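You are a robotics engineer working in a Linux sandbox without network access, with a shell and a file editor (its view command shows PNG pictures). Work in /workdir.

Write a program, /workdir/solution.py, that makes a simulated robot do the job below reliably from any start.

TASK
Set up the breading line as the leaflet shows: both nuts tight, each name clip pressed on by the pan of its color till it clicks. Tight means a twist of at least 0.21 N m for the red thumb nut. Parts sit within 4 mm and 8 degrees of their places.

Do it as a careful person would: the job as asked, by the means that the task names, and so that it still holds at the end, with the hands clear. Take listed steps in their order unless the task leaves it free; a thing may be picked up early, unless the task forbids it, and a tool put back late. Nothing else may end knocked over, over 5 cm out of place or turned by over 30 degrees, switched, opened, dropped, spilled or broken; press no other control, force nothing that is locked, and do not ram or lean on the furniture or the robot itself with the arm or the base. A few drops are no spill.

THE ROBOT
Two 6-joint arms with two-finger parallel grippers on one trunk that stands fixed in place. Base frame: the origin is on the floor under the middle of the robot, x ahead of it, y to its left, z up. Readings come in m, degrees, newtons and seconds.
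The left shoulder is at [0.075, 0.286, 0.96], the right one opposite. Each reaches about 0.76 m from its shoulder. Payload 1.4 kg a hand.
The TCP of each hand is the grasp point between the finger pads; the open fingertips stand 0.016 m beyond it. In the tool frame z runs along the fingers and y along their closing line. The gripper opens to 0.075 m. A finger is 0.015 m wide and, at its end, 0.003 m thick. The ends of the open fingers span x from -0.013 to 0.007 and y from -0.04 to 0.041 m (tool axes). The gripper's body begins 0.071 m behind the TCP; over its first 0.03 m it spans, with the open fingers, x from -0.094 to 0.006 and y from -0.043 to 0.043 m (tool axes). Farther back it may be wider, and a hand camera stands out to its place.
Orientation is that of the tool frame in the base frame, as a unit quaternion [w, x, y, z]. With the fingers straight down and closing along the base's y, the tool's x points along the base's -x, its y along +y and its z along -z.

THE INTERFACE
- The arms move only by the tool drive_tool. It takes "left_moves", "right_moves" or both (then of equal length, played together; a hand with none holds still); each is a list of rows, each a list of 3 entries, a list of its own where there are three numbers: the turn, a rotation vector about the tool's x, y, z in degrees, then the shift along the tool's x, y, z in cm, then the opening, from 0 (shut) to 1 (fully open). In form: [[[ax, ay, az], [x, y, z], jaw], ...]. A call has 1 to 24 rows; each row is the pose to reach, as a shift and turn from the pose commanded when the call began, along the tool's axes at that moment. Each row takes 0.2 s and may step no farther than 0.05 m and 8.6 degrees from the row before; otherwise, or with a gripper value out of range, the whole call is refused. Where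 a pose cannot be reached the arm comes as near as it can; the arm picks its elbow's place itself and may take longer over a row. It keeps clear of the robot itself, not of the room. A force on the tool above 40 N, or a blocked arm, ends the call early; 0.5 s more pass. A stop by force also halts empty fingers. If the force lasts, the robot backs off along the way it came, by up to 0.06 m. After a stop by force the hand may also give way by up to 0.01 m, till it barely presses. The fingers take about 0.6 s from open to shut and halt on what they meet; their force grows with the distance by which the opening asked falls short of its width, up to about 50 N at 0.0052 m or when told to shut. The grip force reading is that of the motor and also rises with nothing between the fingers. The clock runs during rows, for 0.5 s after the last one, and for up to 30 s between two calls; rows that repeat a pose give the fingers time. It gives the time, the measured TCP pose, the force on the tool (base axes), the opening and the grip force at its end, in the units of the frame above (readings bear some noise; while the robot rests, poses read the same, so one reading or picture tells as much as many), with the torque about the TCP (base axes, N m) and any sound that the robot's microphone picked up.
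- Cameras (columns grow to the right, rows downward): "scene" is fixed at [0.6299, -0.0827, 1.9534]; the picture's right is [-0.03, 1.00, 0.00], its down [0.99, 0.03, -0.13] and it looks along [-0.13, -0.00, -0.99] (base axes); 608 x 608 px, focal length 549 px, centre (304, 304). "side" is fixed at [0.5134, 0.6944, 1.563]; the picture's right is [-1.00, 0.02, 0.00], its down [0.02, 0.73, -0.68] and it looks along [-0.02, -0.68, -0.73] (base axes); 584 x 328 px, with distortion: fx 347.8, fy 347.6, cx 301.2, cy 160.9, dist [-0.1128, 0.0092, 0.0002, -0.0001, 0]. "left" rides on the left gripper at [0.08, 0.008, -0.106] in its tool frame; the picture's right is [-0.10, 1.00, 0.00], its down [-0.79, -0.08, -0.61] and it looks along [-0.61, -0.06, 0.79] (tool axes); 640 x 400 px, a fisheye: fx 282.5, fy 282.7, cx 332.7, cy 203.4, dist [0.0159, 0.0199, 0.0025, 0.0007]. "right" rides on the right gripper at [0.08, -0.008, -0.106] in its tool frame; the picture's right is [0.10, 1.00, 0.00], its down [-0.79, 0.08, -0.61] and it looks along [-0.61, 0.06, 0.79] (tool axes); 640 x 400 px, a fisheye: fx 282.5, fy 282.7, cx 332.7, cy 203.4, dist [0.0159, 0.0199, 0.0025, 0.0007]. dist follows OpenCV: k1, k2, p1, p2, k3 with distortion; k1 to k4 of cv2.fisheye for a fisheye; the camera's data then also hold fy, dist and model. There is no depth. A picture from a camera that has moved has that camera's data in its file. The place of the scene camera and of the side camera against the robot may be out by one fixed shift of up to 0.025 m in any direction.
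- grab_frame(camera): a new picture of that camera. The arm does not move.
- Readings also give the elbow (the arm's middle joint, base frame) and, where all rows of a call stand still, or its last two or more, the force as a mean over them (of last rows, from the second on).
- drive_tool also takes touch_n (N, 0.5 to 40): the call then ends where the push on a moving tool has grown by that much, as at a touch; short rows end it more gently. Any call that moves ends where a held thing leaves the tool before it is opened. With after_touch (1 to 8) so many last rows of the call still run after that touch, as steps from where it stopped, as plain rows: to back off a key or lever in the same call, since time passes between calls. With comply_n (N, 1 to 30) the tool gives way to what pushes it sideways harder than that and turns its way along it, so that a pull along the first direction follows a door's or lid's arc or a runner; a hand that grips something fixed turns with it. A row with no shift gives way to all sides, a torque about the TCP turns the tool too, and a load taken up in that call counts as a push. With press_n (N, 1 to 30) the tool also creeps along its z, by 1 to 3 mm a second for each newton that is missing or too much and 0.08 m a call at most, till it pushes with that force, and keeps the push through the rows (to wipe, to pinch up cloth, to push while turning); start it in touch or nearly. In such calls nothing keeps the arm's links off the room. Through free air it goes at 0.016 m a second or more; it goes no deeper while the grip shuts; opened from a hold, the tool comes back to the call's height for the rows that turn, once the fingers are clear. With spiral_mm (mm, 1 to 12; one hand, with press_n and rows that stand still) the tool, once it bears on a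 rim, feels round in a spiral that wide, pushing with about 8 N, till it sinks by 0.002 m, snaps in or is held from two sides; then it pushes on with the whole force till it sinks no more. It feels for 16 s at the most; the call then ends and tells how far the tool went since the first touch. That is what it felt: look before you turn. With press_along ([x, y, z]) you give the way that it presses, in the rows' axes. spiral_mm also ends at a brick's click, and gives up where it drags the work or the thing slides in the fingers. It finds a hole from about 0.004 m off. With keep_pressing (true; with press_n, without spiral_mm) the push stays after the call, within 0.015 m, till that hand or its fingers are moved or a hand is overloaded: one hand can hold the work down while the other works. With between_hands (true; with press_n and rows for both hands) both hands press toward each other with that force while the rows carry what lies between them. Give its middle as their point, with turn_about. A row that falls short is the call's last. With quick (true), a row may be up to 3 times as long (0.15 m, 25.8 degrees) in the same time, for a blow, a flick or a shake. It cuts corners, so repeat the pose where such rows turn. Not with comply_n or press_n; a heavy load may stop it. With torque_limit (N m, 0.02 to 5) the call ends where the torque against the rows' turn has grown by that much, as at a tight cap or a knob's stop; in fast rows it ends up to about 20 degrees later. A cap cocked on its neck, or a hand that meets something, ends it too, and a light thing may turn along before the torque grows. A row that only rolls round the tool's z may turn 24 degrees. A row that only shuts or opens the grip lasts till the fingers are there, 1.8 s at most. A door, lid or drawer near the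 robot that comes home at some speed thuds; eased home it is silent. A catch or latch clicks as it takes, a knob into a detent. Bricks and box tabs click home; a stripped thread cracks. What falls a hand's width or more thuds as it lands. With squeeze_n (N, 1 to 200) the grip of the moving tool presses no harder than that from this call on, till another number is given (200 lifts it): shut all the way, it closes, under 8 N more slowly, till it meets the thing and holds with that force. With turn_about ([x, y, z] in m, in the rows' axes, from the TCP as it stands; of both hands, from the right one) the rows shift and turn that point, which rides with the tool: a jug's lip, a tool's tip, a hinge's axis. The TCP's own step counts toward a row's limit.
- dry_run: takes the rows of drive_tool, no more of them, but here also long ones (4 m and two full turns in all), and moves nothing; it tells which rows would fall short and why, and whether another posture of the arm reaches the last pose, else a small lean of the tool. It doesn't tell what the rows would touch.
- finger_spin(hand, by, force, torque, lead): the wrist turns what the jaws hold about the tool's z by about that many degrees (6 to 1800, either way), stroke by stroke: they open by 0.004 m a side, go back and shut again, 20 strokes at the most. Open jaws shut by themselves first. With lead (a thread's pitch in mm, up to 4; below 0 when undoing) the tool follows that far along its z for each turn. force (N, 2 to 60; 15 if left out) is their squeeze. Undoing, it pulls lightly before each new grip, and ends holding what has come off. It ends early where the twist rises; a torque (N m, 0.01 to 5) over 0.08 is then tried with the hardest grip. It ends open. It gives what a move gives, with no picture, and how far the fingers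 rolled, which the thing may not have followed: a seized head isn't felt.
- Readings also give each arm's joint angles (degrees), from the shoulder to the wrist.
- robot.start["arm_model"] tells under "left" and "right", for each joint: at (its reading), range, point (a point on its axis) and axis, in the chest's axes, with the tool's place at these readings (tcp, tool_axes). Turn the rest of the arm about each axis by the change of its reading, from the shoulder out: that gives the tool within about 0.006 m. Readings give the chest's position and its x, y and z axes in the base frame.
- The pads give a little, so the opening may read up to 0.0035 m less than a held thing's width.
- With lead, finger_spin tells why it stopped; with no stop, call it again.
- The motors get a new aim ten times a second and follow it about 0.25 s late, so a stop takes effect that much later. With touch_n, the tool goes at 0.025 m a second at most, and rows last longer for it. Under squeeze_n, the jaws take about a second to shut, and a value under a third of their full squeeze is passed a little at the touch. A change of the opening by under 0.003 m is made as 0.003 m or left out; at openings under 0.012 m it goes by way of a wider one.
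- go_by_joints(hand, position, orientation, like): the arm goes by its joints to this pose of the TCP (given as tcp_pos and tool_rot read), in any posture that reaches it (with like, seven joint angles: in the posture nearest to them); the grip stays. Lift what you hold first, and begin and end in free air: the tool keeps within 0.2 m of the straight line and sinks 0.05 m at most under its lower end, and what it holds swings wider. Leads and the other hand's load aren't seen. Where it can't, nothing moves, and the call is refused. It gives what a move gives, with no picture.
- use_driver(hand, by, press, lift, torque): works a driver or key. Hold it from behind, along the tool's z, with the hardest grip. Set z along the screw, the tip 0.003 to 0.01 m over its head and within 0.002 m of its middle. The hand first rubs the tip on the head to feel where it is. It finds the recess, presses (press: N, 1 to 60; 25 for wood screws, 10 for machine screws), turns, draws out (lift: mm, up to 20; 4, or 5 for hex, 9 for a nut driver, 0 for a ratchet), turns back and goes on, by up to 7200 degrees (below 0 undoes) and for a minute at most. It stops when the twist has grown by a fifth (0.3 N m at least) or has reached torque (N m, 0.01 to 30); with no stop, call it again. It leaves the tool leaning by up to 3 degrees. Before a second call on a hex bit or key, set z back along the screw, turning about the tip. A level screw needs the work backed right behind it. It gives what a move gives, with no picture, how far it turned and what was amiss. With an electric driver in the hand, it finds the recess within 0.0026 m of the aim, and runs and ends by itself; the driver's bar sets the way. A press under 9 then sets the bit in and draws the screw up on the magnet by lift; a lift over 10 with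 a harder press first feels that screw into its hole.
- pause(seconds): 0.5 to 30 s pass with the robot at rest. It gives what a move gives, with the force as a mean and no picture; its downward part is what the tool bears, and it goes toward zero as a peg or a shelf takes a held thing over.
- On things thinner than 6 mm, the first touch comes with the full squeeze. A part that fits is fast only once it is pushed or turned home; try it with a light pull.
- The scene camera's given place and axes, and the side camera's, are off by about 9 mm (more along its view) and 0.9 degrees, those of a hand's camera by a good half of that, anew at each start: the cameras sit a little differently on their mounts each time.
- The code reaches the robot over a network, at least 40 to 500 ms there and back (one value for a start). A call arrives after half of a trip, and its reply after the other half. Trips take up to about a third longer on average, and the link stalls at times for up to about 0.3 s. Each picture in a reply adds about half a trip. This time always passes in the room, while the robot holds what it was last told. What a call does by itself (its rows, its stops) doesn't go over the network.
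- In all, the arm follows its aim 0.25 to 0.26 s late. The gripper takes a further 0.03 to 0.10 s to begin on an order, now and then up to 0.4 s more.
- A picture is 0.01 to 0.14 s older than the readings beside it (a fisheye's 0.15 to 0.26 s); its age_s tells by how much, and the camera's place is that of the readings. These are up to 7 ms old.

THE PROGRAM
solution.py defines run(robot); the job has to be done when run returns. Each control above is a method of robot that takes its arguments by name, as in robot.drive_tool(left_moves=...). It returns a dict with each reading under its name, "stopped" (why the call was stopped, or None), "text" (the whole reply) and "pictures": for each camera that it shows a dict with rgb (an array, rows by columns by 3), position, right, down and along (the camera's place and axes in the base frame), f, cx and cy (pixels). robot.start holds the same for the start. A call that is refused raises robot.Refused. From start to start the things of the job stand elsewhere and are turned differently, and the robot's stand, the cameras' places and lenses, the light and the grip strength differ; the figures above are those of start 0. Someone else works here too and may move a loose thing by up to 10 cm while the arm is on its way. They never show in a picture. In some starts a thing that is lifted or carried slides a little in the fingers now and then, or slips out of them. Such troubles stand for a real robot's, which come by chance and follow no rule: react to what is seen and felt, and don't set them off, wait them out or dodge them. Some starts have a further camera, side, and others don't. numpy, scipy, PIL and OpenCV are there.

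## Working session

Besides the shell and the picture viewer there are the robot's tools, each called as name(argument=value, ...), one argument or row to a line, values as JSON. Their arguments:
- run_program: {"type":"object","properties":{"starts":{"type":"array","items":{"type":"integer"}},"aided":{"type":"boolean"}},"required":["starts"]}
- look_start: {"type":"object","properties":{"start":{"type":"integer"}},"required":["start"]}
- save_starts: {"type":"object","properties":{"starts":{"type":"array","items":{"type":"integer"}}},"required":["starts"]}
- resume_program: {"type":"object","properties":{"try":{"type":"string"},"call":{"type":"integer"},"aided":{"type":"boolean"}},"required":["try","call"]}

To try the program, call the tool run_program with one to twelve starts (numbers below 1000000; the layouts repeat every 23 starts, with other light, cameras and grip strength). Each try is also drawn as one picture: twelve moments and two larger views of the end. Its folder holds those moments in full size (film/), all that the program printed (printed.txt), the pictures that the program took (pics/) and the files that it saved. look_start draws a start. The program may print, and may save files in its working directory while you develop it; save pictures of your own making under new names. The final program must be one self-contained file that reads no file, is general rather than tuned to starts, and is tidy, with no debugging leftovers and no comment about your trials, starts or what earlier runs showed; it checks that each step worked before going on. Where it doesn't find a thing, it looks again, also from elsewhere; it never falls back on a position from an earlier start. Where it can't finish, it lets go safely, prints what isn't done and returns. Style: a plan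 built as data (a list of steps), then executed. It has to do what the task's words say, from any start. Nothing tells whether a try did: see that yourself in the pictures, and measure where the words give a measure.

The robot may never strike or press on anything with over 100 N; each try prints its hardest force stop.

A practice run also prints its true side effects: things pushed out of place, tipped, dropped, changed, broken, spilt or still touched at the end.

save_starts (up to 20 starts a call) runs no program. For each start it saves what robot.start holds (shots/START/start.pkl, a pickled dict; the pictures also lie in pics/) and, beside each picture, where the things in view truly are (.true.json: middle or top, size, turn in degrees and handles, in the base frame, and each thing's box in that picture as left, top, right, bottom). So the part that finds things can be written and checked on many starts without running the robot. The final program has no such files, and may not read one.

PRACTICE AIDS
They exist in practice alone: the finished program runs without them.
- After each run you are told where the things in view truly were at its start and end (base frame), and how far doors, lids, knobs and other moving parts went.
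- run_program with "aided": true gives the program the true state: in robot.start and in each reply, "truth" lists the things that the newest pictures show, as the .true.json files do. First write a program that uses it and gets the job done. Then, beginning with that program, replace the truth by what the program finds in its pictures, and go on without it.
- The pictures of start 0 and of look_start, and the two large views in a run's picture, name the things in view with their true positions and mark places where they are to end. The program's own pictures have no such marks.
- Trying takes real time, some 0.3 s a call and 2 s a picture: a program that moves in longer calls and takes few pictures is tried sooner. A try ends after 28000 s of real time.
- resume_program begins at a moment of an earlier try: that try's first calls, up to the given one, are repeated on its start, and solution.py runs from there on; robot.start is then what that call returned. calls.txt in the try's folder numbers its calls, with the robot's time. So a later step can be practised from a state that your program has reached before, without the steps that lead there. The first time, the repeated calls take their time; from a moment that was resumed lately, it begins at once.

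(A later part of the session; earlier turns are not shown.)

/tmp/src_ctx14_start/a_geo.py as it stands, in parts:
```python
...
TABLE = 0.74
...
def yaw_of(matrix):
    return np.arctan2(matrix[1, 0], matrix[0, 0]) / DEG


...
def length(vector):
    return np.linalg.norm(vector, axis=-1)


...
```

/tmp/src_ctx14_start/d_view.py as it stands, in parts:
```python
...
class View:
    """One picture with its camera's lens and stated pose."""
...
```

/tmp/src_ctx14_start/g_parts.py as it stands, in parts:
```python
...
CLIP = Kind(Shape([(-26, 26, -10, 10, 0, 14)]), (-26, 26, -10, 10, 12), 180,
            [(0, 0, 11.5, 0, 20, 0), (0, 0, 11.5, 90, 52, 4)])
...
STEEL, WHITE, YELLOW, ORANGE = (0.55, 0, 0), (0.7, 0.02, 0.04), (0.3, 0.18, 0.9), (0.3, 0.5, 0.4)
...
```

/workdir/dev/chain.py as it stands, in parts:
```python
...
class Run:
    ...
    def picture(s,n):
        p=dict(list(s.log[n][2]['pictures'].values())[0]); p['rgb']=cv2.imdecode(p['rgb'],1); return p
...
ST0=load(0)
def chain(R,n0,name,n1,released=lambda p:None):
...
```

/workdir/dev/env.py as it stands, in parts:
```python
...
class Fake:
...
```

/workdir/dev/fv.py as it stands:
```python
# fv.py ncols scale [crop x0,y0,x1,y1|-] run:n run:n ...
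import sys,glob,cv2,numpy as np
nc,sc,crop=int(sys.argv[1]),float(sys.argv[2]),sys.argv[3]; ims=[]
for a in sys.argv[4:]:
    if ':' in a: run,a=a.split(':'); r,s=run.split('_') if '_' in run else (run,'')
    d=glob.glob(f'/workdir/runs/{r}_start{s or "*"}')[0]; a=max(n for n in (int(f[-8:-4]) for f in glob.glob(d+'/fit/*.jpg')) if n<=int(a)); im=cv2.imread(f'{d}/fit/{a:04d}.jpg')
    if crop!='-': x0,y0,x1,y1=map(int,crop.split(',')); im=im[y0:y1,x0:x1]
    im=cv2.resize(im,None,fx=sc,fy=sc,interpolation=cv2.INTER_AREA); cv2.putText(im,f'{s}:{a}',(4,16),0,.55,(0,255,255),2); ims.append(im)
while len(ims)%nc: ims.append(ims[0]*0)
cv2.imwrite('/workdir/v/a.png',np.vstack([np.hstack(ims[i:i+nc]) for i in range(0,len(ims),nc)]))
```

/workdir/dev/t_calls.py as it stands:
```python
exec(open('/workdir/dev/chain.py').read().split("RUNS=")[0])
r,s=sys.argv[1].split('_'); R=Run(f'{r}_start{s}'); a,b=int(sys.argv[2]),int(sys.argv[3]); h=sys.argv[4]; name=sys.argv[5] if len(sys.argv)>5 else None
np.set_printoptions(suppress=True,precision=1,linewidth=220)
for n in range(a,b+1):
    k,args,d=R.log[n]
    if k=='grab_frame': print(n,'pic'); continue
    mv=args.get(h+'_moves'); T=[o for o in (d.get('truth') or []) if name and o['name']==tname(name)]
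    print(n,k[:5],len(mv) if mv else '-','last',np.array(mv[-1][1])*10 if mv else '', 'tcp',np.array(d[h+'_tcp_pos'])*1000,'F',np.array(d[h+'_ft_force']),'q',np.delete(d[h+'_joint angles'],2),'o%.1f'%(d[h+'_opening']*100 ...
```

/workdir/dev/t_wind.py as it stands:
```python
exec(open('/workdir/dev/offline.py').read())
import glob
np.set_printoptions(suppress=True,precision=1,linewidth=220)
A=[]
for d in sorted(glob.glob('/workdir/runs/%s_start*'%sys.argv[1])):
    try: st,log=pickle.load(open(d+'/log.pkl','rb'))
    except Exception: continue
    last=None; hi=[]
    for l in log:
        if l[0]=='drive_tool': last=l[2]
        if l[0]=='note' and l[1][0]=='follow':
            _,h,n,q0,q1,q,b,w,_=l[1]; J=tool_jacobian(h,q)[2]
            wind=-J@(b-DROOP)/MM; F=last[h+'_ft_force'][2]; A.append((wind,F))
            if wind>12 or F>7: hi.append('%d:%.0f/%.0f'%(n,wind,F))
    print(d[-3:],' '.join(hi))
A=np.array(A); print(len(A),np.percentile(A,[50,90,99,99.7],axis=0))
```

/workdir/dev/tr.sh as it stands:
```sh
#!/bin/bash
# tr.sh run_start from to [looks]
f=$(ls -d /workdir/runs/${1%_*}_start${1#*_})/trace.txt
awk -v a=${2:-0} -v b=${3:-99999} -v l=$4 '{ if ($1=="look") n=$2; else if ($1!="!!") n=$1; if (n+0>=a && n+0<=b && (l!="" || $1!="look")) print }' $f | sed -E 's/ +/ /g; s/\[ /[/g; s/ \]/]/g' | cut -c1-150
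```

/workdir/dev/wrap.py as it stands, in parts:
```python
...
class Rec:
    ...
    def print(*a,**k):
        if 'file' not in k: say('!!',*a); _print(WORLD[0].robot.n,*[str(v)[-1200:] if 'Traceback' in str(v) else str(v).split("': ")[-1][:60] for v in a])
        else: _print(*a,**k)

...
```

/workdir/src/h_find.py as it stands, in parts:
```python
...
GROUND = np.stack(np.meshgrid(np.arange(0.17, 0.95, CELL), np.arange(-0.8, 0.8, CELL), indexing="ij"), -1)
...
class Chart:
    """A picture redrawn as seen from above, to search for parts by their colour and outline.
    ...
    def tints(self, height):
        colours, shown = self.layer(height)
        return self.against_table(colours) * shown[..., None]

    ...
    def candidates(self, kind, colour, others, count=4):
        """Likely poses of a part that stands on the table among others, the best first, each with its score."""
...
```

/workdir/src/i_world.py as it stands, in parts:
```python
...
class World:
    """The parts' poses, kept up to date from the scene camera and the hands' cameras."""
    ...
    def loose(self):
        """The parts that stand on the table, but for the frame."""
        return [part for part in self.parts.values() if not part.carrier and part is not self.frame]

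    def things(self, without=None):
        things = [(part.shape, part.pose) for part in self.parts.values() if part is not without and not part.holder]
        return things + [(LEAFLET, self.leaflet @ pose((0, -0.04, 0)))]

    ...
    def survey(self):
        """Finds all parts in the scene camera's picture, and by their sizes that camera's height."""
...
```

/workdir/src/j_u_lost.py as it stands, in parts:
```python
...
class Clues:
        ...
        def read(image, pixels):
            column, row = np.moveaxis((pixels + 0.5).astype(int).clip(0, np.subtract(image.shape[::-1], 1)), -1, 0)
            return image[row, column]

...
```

```bash
cd /workdir && export OMP_NUM_THREADS=1 OPENBLAS_NUM_THREADS=1 && dev/tr.sh 053_323 0 200 | cut -c1-150; python dev/t_calls.py 053_323 125 156 right "egg clip" | cut -c1-12,38-200; python dev/t_calls.py 053_323 157 163 right "sifting grid" | cut -c1-220; python dev/fv.py 2 0.6 - 053_323:130 160
```

```text
 21 84s hunt egg clip
 22 84s lay egg clip (-956 305 z6 yaw-125 tilt0)
 25 93s look_down_on -> 
 25 93s lay egg clip (-1042 197 z26 yaw-174 tilt59)
 27 102s look_down_on -> 
 27 102s lay egg clip (-928 -265 z18 yaw-11 tilt35)
 29 116s look_down_on -> 
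 29 116s lay egg clip (-960 -301 z17 yaw-173 tilt60)
 31 131s look_down_on -> 
 31 131s lay egg clip (-928 -294 z8 yaw-1 tilt58)
 33 148s look_down_on -> 
 33 148s lay egg clip (-927 -294 z9 yaw-0 tilt60)
 33 148s lay egg clip (-930 -292 z7 yaw-0 tilt61)
 33 148s hunt -> egg clip (-930 -292 z7 yaw-0 tilt61) TRUE(-101 -235 z7 yaw-166 tilt0)
 37 176s look_down_on -> 
 37 176s move nut 2 right p20 h1 t0 cost 5.2 spot 0.49 -0.51 0.74
 47 215s pick -> open 26.6 off [-0.6 -0.3 0.1 -0.1 0.4 -0.] 0.71/38
 53 229s close_in -> nut 2 (339.7 -104.4 z9.2 yaw45.7 tilt0.3) 0.61/40 TRUE(338 -101 z8 yaw-156 tilt1)
 54 231s let_go nut 2 (339.7 -104.4 z9.2 yaw45.7 tilt0.3) 0.61/40 TRUE(337 -102 z0 yaw-156 tilt1)
 58 236s let_go -> nut 2 (338.6 -106.1 z1.9 yaw45.3 tilt0.3) 0.68/55 TRUE(337 -102 z0 yaw-156 tilt0)
 58 236s move crumbs clip right p10 h0 t0 cost 5.2 spot 0.35 -0.49 0.74
 69 261s pick -> open 19.2 off [-0.8 -0.2 0.2 0. 0.5 0.2] 0.81/39
 74 273s close_in -> crumbs clip (324.1 -245.3 z10.3 yaw0.8 tilt0.6) 0.80/43 TRUE(325 -244 z9 yaw2 tilt1)
 75 275s let_go crumbs clip (324.1 -245.3 z10.3 yaw0.8 tilt0.6) 0.80/43 TRUE(326 -241 z1 yaw2 tilt1)
 79 280s let_go -> crumbs clip (325.5 -243.7 z0.8 yaw2.7 tilt0.2) 0.84/60 TRUE(326 -242 z0 yaw3 tilt0)
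 79 280s move starch clip right p0 h0 t0 cost 5.4 spot 0.35 -0.60 0.74
 89 305s pick -> open 19.2 off [-0.6 -0.1 -1. 0.2 -0.7 0.] 0.89/36
 94 319s close_in -> starch clip (433.6 -245.2 z13.5 yaw-0.1 tilt0.5) 0.87/41 TRUE(436 -241 z11 yaw-179 tilt1)
 95 322s let_go starch clip (433.6 -245.2 z13.5 yaw-0.1 tilt0.5) 0.87/41 TRUE(433 -242 z0 yaw-179 tilt2)
 99 326s let_go -> starch clip (431.3 -246.2 z1.1 yaw1.0 tilt0.2) 0.92/75 TRUE(433 -242 z0 yaw-178 tilt0)
 99 326s move guard right p28 h3 t0 cost 13.4 spot 0.60 -0.35 0.80
 112 361s pick -> open 3.6 off [-0.5 0.4 -0.7 0.2 0. 0.2] 0.59/121
 119 377s close_in -> guard (175.1 -0.3 z65.9 yaw-89.8 tilt1.9) 0.48/122 TRUE(178 -2 z63 yaw-89 tilt1)
 120 379s let_go guard (175.1 -0.3 z65.9 yaw-89.8 tilt1.9) 0.48/122 TRUE(177 -2 z58 yaw-89 tilt1)
 124 384s let_go -> guard (174.2 -0.4 z57.9 yaw-89.8 tilt0.1) 0.56/188 TRUE(177 -2 z58 yaw-89 tilt0)
 124 384s tow_frame right p10 h12 from 0.602 -0.175 -91 to 0.432 -0.173 -89
!! SND 152 ['heard: thud']
 157 450s tow_frame -> 0.440 -0.172 -89.7 0.64 TRUE 0.440 -0.176 -89
!! sifting grid (252.5 360.4 z0.8 yaw-113.2 tilt0.5) 0.00/0 TRUE(256 360 z0 yaw66 tilt0)
!! Traceback (most recent call last):
 File "solution.py", line 2330, in guarded
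 try: body(world)
 ~~~~^^^^^^^
 File "solution.py", line 2406, in body
 draw_nearer(world,p); print('drawn',true_rel(world,p)); say(_rel(world,p)); p.lost_at=p.pose
 ~~~~~~~~~~~^^^^^^^^^
 File "solution.py", line 1725, in draw_nearer
 reach_for(world, arm, part, inverse(part.pose) @ tools[way.grasp, way.twist], 0)
 ~~~~~~~~~^^^^^^^^^^^^^^^^^^^^^^^^^^^^^^^^^^^^^^^^^^^^^^^^^^^^^^^^^^^^^^^^^^^^^^^
 File "solution.py", line 1677, in reach_for
 hover_over(world, arm, part, before, opening)
 ~~~~~~~~~~^^^^^^^^^^^^^^^^^^^^^^^^^^^^^^^^^^^
 File "solution.py", line 1668, in hover_over
 arm.settle(raised(part.pose @ grasp, height + 0.006), SNUG * 1.5)
 ~~~~~~~~~~^^^^^^^^^^^^^^^^^^^^^^^^^^^^^^^^^^^^^^^^^^^^^^^^^^^^^^^
 File "solution.py", line 766, in settle
 raise Trouble(f"something is in the way of the {self.hand} hand")
<run_path>.Trouble: something is in the way of the right hand

125 drive 24 tcp [ 512.4 -197.   844.8] F [-0.3 -0.9  1.3] q [ 13.9  48.9  64.6  64.6  78.7 -75. ] o53.6  [369. -72. 747.] 103 0
126 drive 4  [ 509.6 -199.5  836.1] F [ 0.6 -0.1  0.1] q [ 13.8  49.   66.5  63.1  78.8 -74.9] o53.6  [369. -72. 747.] 103 0
127 pic
128 drive 10p [ 505.9 -202.1  820.6] F [ 0.8 -0.4 -1.2] q [ 13.5  50.3  67.9  61.6  78.8 -74.8] o53.6  [369. -72. 747.] 103 0
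129 pic
130 drive 11p [ 507.2 -202.5  802.6] F [-4.2 -0.6  0. ] q [ 13.5  51.   70.8  57.2  78.9 -74.5] o53.6  [369. -72. 747.] 103 0
131 pic
132 drive 2 507.4 -202.7  802.6] F [-3.1 -0.5  0.5] q [ 13.5  51.   70.9  57.1  79.  -74.6] o42.2  [369. -72. 747.] 103 0
133 drive 5  [ 502.5 -201.2  801.8] F [15.9  2.9  0. ] q [ 13.8  49.1  74.4  54.6  78.8 -74.6] o42.2  [369. -72. 747.] 103 0
134 drive 5  [ 502.  -201.3  801.8] F [18.3  1.  -0.2] q [ 13.8  48.2  76.   53.1  78.9 -74.6] o42.0  [369. -72. 747.] 103 0
135 drive 5  [ 501.8 -201.6  801.7] F [ 9.1 -0.3  0.3] q [ 13.8  48.3  75.9  53.3  78.9 -74.6] o42.0  [369. -72. 747.] 103 0
136 drive 5  [ 501.4 -201.7  801.7] F [ 4.4 -1.7 -0.8] q [ 13.8  48.6  75.4  53.9  78.9 -74.6] o42.2  [369. -72. 747.] 103 0
137 drive 5  [ 494.9 -202.4  802.8] F [ 7.3 -1.7 -0.2] q [ 13.8  49.3  73.9  57.   78.8 -74.8] o42.2  [369. -72. 747.] 103 0
138 drive 5 488.5 -203.3  802.2] F [19.1  1.2 -0.5] q [ 13.9  48.1  76.3  56.   78.8 -74.8] o42.2  [369. -72. 747.] 103 0
139 drive 5 479.4 -204.1  801.5] F [19.9  1.2 -0.7] q [ 14.1  46.2  79.9  54.4  78.8 -74.7] o42.2  [369. -72. 747.] 103 0
140 drive 5 467.8 -204.4  801.6] F [18.9 -0.1  0.4] q [ 14.5  43.6  84.7  51.9  79.  -74.3] o42.2  [369. -72. 747.] 103 0
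141 drive 5 456.6 -204.6  801.1] F [19.7  0.9  0.4] q [ 14.9  40.9  89.5  49.2  79.1 -73.8] o42.2  [369. -72. 747.] 103 0
142 drive 5 446.5 -204.1  801. ] F [16.9  0.4  0.1] q [ 15.5  38.2  94.3  46.1  79.3 -73.1] o42.2  [369. -72. 747.] 103 0
143 drive 5 437.7 -203.9  800.9] F [17.4 -1.3 -0.5] q [ 15.8  36.6  97.   44.9  79.4 -72.6] o42.2  [369. -72. 747.] 103 0
144 drive 5 428.5 -204.   800.9] F [16.3 -0.2  0.8] q [ 16.2  35.1  99.5  44.   79.4 -72.2] o42.2  [369. -72. 747.] 103 0
145 drive 5 417.4 -204.1  800.8] F [17.6 -0.7 -0.9] q [ 16.6  33.5 102.3  43.2  79.4 -71.9] o42.2  [369. -72. 747.] 103 0
146 drive 5 406.1 -203.6  801. ] F [16.  -0.5 -0.8] q [ 17.2  31.3 106.   41.4  79.5 -71.4] o42.2  [369. -72. 747.] 103 0
147 drive 5 395.4 -203.1  801.3] F [17.1 -1.1 -1. ] q [ 17.9  29.2 109.3  39.9  79.6 -70.9] o42.2  [367. -72. 747.] 100 0
148 drive 5 387.2 -203.4  801.4] F [16.3 -0.5  0.4] q [ 18.2  27.7 111.6  38.9  79.5 -70.7] o42.2  [363. -71. 747.] 90 0
149 drive 5 378.5 -203.4  801.1] F [16.5 -0.8 -0.5] q [ 18.6  26.4 113.8  38.1  79.4 -70.4] o42.2  [355. -71. 747.] 90 0
150 drive 5 367.5 -203.9  801. ] F [17.6 -1.   0.5] q [ 19.1  24.8 116.4  37.4  79.3 -70.1] o42.2  [344. -71. 747.] 90 0
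151 drive 5 356.6 -203.3  801.5] F [15.7 -1.3 -1.1] q [ 19.9  22.8 119.3  36.3  79.3 -69.5] o42.2  [332. -71. 747.] 90 0
152 drive 5 348.2 -203.1  801.5] F [16.8 -1.5  0. ] q [ 20.3  21.3 121.6  35.2  79.3 -69. ] o42.2  [143. -70.  56.] 73 82
153 drive 5 338.3 -203.4  801. ] F [16.5 -0.8 -0.2] q [ 20.9  19.7 124.   34.3  79.3 -68.5] o42.2  [142. -69.  56.] 73 90
154 drive 10 tcp [ 345.1 -201.6  802.4] F [ 4.2  0.4 -0.2] q [ 20.8  19.7 123.6  33.4  79.4 -68.6] o42.2  [142. -69.  56.] 73 90
155 drive 2 342.1 -203.   802.3] F [ 1.4 -0.4 -0.6] q [ 20.8  19.7 123.6  34.1  79.4 -68.6] o53.2  [142. -69.  56.] 73 90
156 drive 11 tcp [ 342.1 -203.   850.7] F [ 0.4 -0.1 -0.7] q [ 20.8  13.4 119.   44.9  79.3 -68.6] o53.2  [142. -69.  56.] 73 90
157 pic
158 drive 24 last [ 231.4 -435.    13.7] tcp [ 775.8 -425.5  796.3] F [-8.8  1.2  3.6] q [ -8.3  78.6  50.  -11.4  82.  -92.6] o0.0  [ 804. -425.  761.] -23 0
159 drive 2 last [ -7.6 -14.3  -4.3] tcp [ 776.5 -422.4  797.3] F [ 0.7  0.4 -1.1] q [ -8.1  78.4  50.2 -11.6  81.9 -92.5] o0.0  [ 804. -425.  761.] -23 0
160 pic
161 drive 10 last [ 0.4 11.1 10.6] tcp [ 786.  -424.3  799.2] F [-3.6  0.6  2.8] q [ -8.   81.6  44.6 -11.   82.4 -92.5] o0.0  [ 804. -425.  761.] -23 0
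162 drive 11 last [-1.   7.7  1.5] tcp [ 785.3 -423.6  795.9] F [-6.7  1.2  2. ] q [ -8.1  81.8  44.4 -10.3  82.  -92.5] o0.0  [ 804. -425.  761.] -23 0
163 drive 4 last [  2.3 -21.8  -4.9] tcp [ 785.2 -424.2  796.6] F [-1.4  1.1  0.9] q [ -8.1  81.7  44.4 -10.2  82.  -92.5] o0.0  [ 804. -425.  761.] -23 0
```

View /workdir/v/a.png

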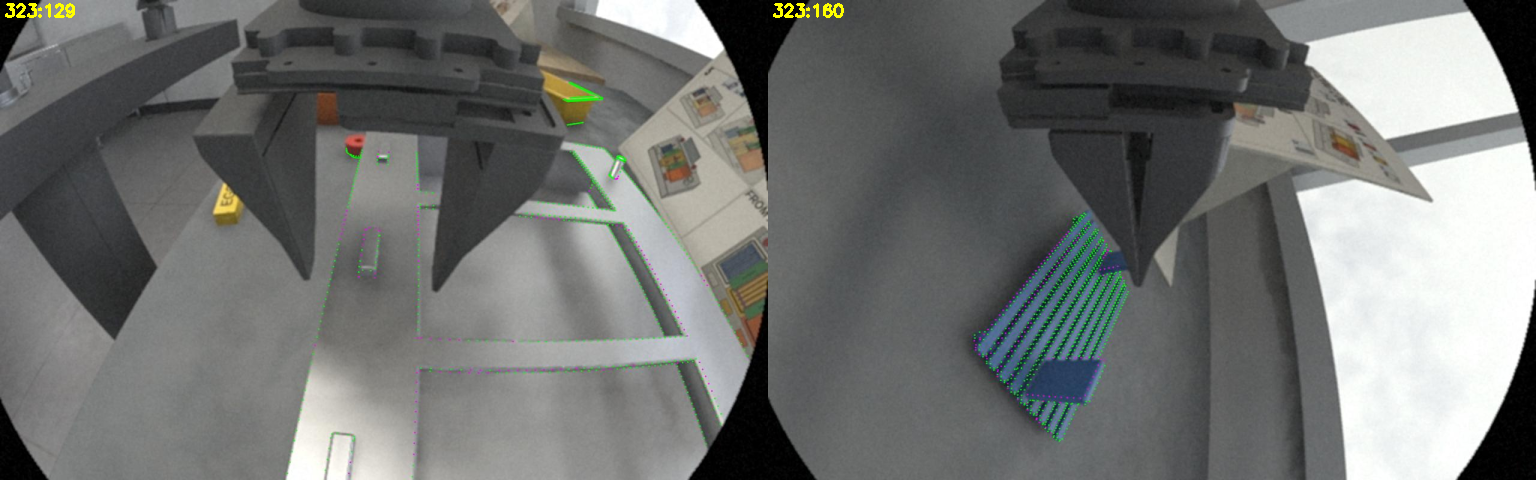

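```bash
cd /workdir && export OMP_NUM_THREADS=1 OPENBLAS_NUM_THREADS=1 && cat > dev/t_x.py <<'E'
exec(open('/workdir/dev/chain.py').read().split("RUNS=")[0])
R=Run('053_start323')
np.set_printoptions(suppress=True,precision=3,linewidth=220)
n=[n for n,l in R.log.items() if l[0]=='grab_frame' and l[1]['camera']=='scene']; print(n)
W=World(Fake(ST0)); W.robot.next={'pictures':{'scene':R.picture(n[0])}}; W.survey(); print([(p.name,round(float(p.mark),2)) for p in W.loose()]); print(W.table)
g=W.parts['egg clip']; v=View(R.picture(n[0])); ch=Chart(v,W.scene_camera); oth=W.things(g)
for at,s in ch.candidates(CLIP,YELLOW,oth,6): print(at[:3,3],yaw_of(at),s)
t=ch.tints(TABLE+.012); k=np.unravel_index(length(GROUND-(0.369,-0.072)).argmin(),GROUND.shape[:2]); print(ch.table); print(t[k[0]-6:k[0]+7:2,k[1]].round(2).tolist())
im=cv2.resize(v.rgb[...,::-1],None,fx=1.6,fy=1.6,interpolation=cv2.INTER_CUBIC); cv2.imwrite('/workdir/v/b.png',im)
E
python dev/t_x.py; sed -i 's/wind=-J@(b-DROOP)\/MM;/wind=-J@(b-DROOP)\/abs(J[1])*10;/' dev/t_wind.py; python dev/t_wind.py 05[03]
```

```text
[9, 22]
[('white pan', 0.85), ('yellow pan', 0.84), ('orange pan', 0.83), ('guard', 0.84), ('sifting grid', 0.76), ('draining grid', 0.75), ('bridge 1', 0.85), ('bridge 2', 0.81), ('nut 1', 0.86), ('nut 2', 0.84), ('egg clip', 0.3), ('crumbs clip', 0.66), ('starch clip', 0.86), ('cup', 0.85)]
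[[ 0.34  -0.643]
 [ 0.929  0.351]]
[0.911 0.787 0.74 ] 132.0 1.1874433e-16
[0.791 0.253 0.74 ] 0.0 8.489303e-17
[0.872 0.037 0.74 ] 36.0 8.413409e-17
[ 0.914 -0.029  0.74 ] 144.0 8.3400135e-17
[0.914 0.025 0.74 ] 36.0 8.328133e-17
[ 0.896 -0.797  0.74 ] 168.0 8.326673e-17
[115.977 110.683 103.984]
[[0.07000000029802322, 0.019999999552965164, -0.009999999776482582], [-0.07000000029802322, 0.05000000074505806, 0.09000000357627869], [0.6899999976158142, -0.0, 0.10999999940395355], [0.699999988079071, -0.0, 0.05000000074505806], [0.6600000262260437, -0.0, 0.05000000074505806], [0.2800000011920929, 0.03999999910593033, 0.15000000596046448], [-0.05999999865889549, 0.019999999552965164, 0.05000000074505806]]
302 
303 
306 348:14/5 349:19/6 350:25/8 351:27/8 352:30/9 353:31/9 355:32/11 356:32/9 357:32/10 358:33/10 359:33/10 360:33/10 362:33/3
309 
313 
317 
318 
319 
320 30:14/8 31:19/9 32:23/10 33:26/10 34:30/10 35:31/13 57:5/12 58:21/18 60:32/6 62:22/1 63:20/2 91:8/16 92:26/23 94:27/1 96:14/1 97:13/1 123:7/16 124:23/22 126:28/-1 128:14/-1 159:6/12 160:22/15 162:32/1 164:20/0 165:15/-1 198:14/5 199:23/5 200:29/7 202:34/11 203:37/11 204:37/9 205:39/11 206:38/11 208:39/8 209:40/9 210:40/9 211:40/9 212:40/9 214:40/8 215:39/9 216:39/10 217:39/9 218:39/8
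321 983:15/3 984:17/4 985:18/4 986:18/2 987:22/4 989:26/5 990:30/6 991:32/7 992:34/8 993:34/7 994:34/6 995:35/6 996:36/6 997:36/6 999:34/3
323 
4652 [[-0.  -0.5]
 [ 2.3  0.5]
 [23.1  6.1]
 [35.6 10.5]]
```

View /workdir/v/b.png

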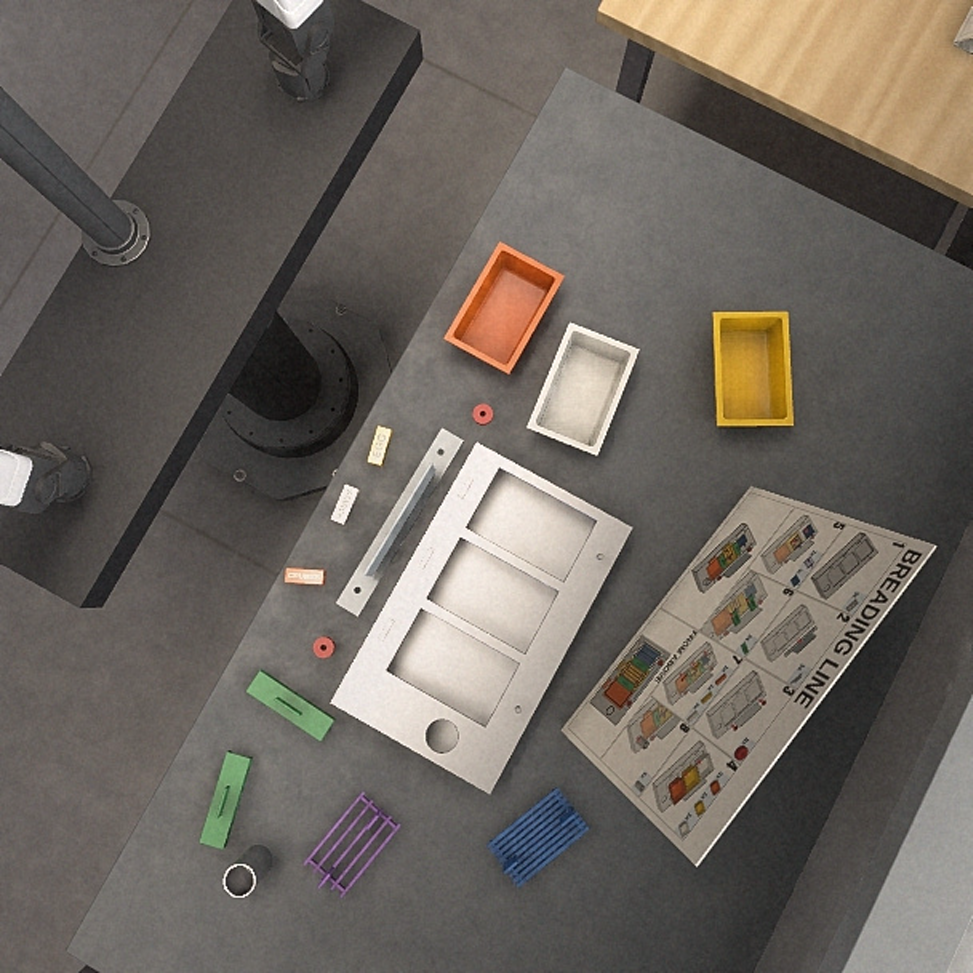

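```bash
cd /workdir && wc -l src/*.py && cat src/a_geo.py src/b_shapes.py src/c_kin.py
```

```text
    96 src/a_geo.py
    98 src/b_shapes.py
    54 src/c_kin.py
   226 src/d_view.py
    49 src/e_gripper.py
   249 src/f_arm.py
   134 src/g_parts.py
   123 src/h_find.py
   189 src/i_world.py
    52 src/j_terrain.py
    79 src/j_u_lost.py
   266 src/k_choose.py
   351 src/l_handle.py
   299 src/m_plan.py
  2265 total
"""Sets up the breading line as its leaflet shows, with two soft arms and their cameras."""
import collections
import copy
import functools
import itertools

import cv2
import numpy as np
from numpy.linalg import inv as inverse
from scipy.linalg import block_diag
from scipy.ndimage import gaussian_filter
from scipy.spatial.transform import Rotation

MM = 0.001
DEG = np.pi / 180
TABLE = 0.74
EX, EY, EZ = np.eye(3)


# ---------------------------------------------------------------- geometry

def turn(vector):
    """The rotation matrix of a rotation vector in radians."""
    return cv2.Rodrigues(np.asarray(vector, float))[0]


def turn_vector(matrix):
    return Rotation.from_matrix(matrix).as_rotvec()


def rot_x(degrees):
    return turn(EX * degrees * DEG)


def rot_y(degrees):
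    return turn(EY * degrees * DEG)


def rot_z(degrees):
    return turn(EZ * degrees * DEG)


def pose(position=(0, 0, 0), rotation=np.eye(3)):
    matrix = np.eye(4)
    matrix[:3, :3], matrix[:3, 3] = rotation, position
    return matrix


def flat_pose(x, y, yaw, z=TABLE):
    return pose((x, y, z), rot_z(yaw))


def apply(matrix, points):
    return np.asarray(points, float) @ matrix[:3, :3].T + matrix[:3, 3]


def placed(poses, points):
    """The points at each of the poses."""
    return points @ np.swapaxes(poses[..., :3, :3], -1, -2) + poses[..., None, :3, 3]


def nudge(matrix, step):
    """The pose shifted by step[:3] and turned about its own origin by step[3:], in outer axes."""
    return pose(matrix[:3, 3] + step[:3], turn(step[3:]) @ matrix[:3, :3])


def raised(matrix, height):
    return pose(matrix[:3, 3] + EZ * height, matrix[:3, :3])


def gap(target, start):
    """The step that nudges start onto target."""
    return np.r_[target[:3, 3] - start[:3, 3], turn_vector(target[:3, :3] @ start[:3, :3].T)]


def yaw_of(matrix):
    return np.arctan2(matrix[1, 0], matrix[0, 0]) / DEG


def tilt_of(matrix):
    return np.arccos(np.clip(matrix[2, 2], -1, 1)) / DEG


def length(vector):
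    return np.linalg.norm(vector, axis=-1)


def unit(vector):
    return vector / (length(vector)[..., None] + 1e-12)


def batched(function, items, size):
    """The function's results for a long array, which it takes in pieces to save memory."""
    return np.concatenate([function(items[first:first + size]) for first in range(0, len(items), size)])


# ---------------------------------------------------------------- shapes of the parts

def ring(x, y, z, radius, count=32):
    angle = np.linspace(0, 2 * np.pi, count + 1)
    return np.c_[x + radius * np.cos(angle), y + radius * np.sin(angle), np.full(count + 1, z)]


def rounded(half_x, half_y, z, radius):
    """The four straight sides of a rectangle with rounded corners."""
    sides = [[(s * half_x, radius - half_y, z), (s * half_x, half_y - radius, z)] for s in (-1, 1)]
    return sides + [[(radius - half_x, s * half_y, z), (half_x - radius, s * half_y, z)] for s in (-1, 1)]


class Shape:
    """A rigid thing, given in mm: boxes (x0, x1, y0, y1, z0, z1) whose edges show, upright posts
    (x, y, radius, z0, z1), further lines, and blocks that only hide what lies behind them."""

    def __init__(self, boxes=(), posts=(), lines=(), blocks=(), spacing=2.0):
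        self.posts = np.reshape(posts, (-1, 5)) * MM
        solids = np.reshape(list(boxes) + list(blocks), (-1, 3, 2)) * MM
        self.low, self.high = solids[:, :, 0], solids[:, :, 1]
        self.spacing = spacing * MM
        edges = [self._box_edges(box) for box in solids[:len(boxes)]]
        rims = [ring(x, y, z, radius) for x, y, radius, *ends in posts for z in ends]
        for line in list(lines) + rims:
            line = np.array(line) * MM
            edges += [self._samples(a, b) for a, b in zip(line, line[1:])]
        self.points = np.vstack([points for points, _ in edges])
        self.steps = np.vstack([steps for _, steps in edges])
        self.bounds = np.array([self.points.min(0), self.points.max(0)])

    def _samples(self, start, end):
        count = max(1, round(float(length(end - start)) / self.spacing))
        step = (end - start) / count
        return start + np.outer(np.arange(count) + 0.5, step), np.tile(step, (count, 1))

    def _box_edges(self, box):
        """Samples of a box's edges, without those that lie flush with or inside other boxes."""
        points, steps = [], []
        for axis, side_a, side_b in itertools.product(range(3), (0, 1), (0, 1)):
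            a, b = (axis + 1) % 3, (axis + 2) % 3
            ends = np.zeros((2, 3))
            ends[:, axis], ends[:, a], ends[:, b] = box[axis], box[a, side_a], box[b, side_b]
            along, step = self._samples(*ends)
            filled = sum(self.distance(along + 1e-4 * (i * np.eye(3)[a] + j * np.eye(3)[b])) < 0
                         for i in (-1, 1) for j in (-1, 1))
            points.append(along[filled == 1])
            steps.append(step[filled == 1])
        return np.vstack(points), np.vstack(steps)

    def distance(self, points):
        """The distance of points from the solid, below zero inside it."""
        points = points[:, None]
        beyond = np.maximum(self.low - points, points - self.high)
        x, y, radius, bottom, top = self.posts.T
        radial = np.hypot(points[..., 0] - x, points[..., 1] - y) - radius
        axial = np.maximum(bottom - points[..., 2], points[..., 2] - top)
        parts = [length(np.maximum(b, 0)) + np.minimum(b.max(-1), 0)
                 for b in (beyond, np.stack([radial, axial], -1))]
        return np.hstack(parts).min(1)

    def edges(self, eye):
        """Edge samples and their steps, with the outlines of the posts as seen from eye."""
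        points, steps = [self.points], [self.steps]
        for x, y, radius, bottom, top in self.posts:
            toward = eye[:2] - (x, y)
            spread = np.arccos(min(1.0, radius / length(toward)))
            for angle in np.arctan2(toward[1], toward[0]) + np.array([-spread, spread]):
                foot = np.array([x + radius * np.cos(angle), y + radius * np.sin(angle), bottom])
                along, step = self._samples(foot, foot + EZ * (top - bottom))
                points.append(along)
                steps.append(step)
        return np.vstack(points), np.vstack(steps)

    def hides(self, eye, points, margin=-0.2 * MM):
        """Whether the solid, grown by margin, lies between eye and each of the points."""
        rays = points - eye
        rays[np.abs(rays) < 1e-9] = 1e-9
        hidden = np.zeros(len(points), bool)
        near = np.flatnonzero(crosses(eye, rays, self.bounds[:1] - 0.01, self.bounds[1:] + 0.01)[:, 0])
        rays = rays[near]
        hit = crosses(eye, rays, self.low - margin, self.high + margin).any(1)
        for x, y, radius, bottom, top in self.posts:
            spans = np.clip((np.array([[bottom - margin], [top + margin]]) - eye[2]) / rays[:, 2], 0, 1)
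            first, last = spans.min(0), spans.max(0)
            offset = eye[:2] - (x, y)
            closest = np.clip(-(rays[:, :2] @ offset) / (rays[:, :2] ** 2).sum(1), first, last)
            hit |= (last > first) & (length(offset + closest[:, None] * rays[:, :2]) < radius + margin)
        hidden[near] = hit
        return hidden


def crosses(eye, rays, low, high):
    """For each ray from eye and each box, whether the ray enters the box before its own end."""
    a, b = (low - eye) / rays[:, None], (high - eye) / rays[:, None]
    return np.maximum(np.minimum(a, b).max(-1), 0) < np.minimum(np.maximum(a, b).min(-1), 1)


# ---------------------------------------------------------------- kinematics of one arm

SIDE = {"left": 1.0, "right": -1.0}
FOOT = np.array([0.06, 0.3, 0.96])
UPPER_ARM, FOREARM, WRIST = 0.264, np.array([-0.06, 0, 0.245]), 0.074
HAND = np.array([0.044, 0, 0.1663])
JOINT_RANGE = np.array([[-148, 173], [-88, 118], [2, 175], [-88, 88], [2, 178], [-118, 118]], float)
FINGERS_DOWN = np.diag([-1.0, 1.0, -1.0])


def joint_frames(hand, joints):
    """The tool's pose at these joint angles, with a point on each joint's axis and that axis."""
    side = SIDE[hand]
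    links = [(FOOT * (1, side, 1), -side * EZ), (0.02 * EX, EY), (UPPER_ARM * EZ, EY),
             (FOREARM, EY), (WRIST * EZ, -side * EX), (0 * EZ, -side * EZ)]
    point, rotation, points, axes = np.zeros(3), np.eye(3), [], []
    for (offset, axis), angle in zip(links, np.asarray(joints) - (0, 0, 0, 0, 90, 0)):
        point = point + rotation @ offset
        points.append(point)
        axes.append(rotation @ axis)
        rotation = rotation @ turn(axis * angle * DEG)
    return pose(point + rotation @ HAND, rotation), np.array(points), np.array(axes)


def forward(hand, joints):
    return joint_frames(hand, joints)[0]


def tool_jacobian(hand, joints):
    """The tool's shift and turn for one degree of each joint."""
    tool, points, axes = joint_frames(hand, joints)
    return np.hstack([np.cross(axes, tool[:3, 3] - points), axes]).T * DEG


def backward(hand, tool):
    """The joint angles for tool poses (one or many), and how much of the arm's length is to spare."""
    side, rotation = SIDE[hand], tool[..., :3, :3]
    x, y, z = np.moveaxis(tool[..., :3, 3] - rotation @ HAND - FOOT * (1, side, 1), -1, 0)
    swing = np.arctan2(y, x)
    cos, sin = np.cos(swing)[..., None], np.sin(swing)[..., None]
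    ahead = cos * rotation[..., 0, :] + sin * rotation[..., 1, :]
    across = cos * rotation[..., 1, :] - sin * rotation[..., 0, :]
    pitch = np.arctan2(ahead[..., 2], rotation[..., 2, 2]) % (2 * np.pi)
    out, up = np.hypot(x, y) - 0.02 - WRIST * np.sin(pitch), z - WRIST * np.cos(pitch)
    span, forearm = np.hypot(out, up), length(FOREARM)
    bend = np.arccos(np.clip((span ** 2 - UPPER_ARM ** 2 - forearm ** 2) / (2 * UPPER_ARM * forearm), -1, 1))
    shoulder = np.arctan2(out, up) - np.arctan2(forearm * np.sin(bend), UPPER_ARM + forearm * np.cos(bend))
    elbow = bend + np.arctan2(-FOREARM[0], FOREARM[2])
    joints = [-side * swing, shoulder, elbow, pitch - shoulder - elbow,
              np.pi / 2 + side * np.arcsin(np.clip(across[..., 2], -1, 1)),
              -side * np.arctan2(across[..., 0], across[..., 1])]
    return np.stack(joints, -1) / DEG, UPPER_ARM + forearm - span
```

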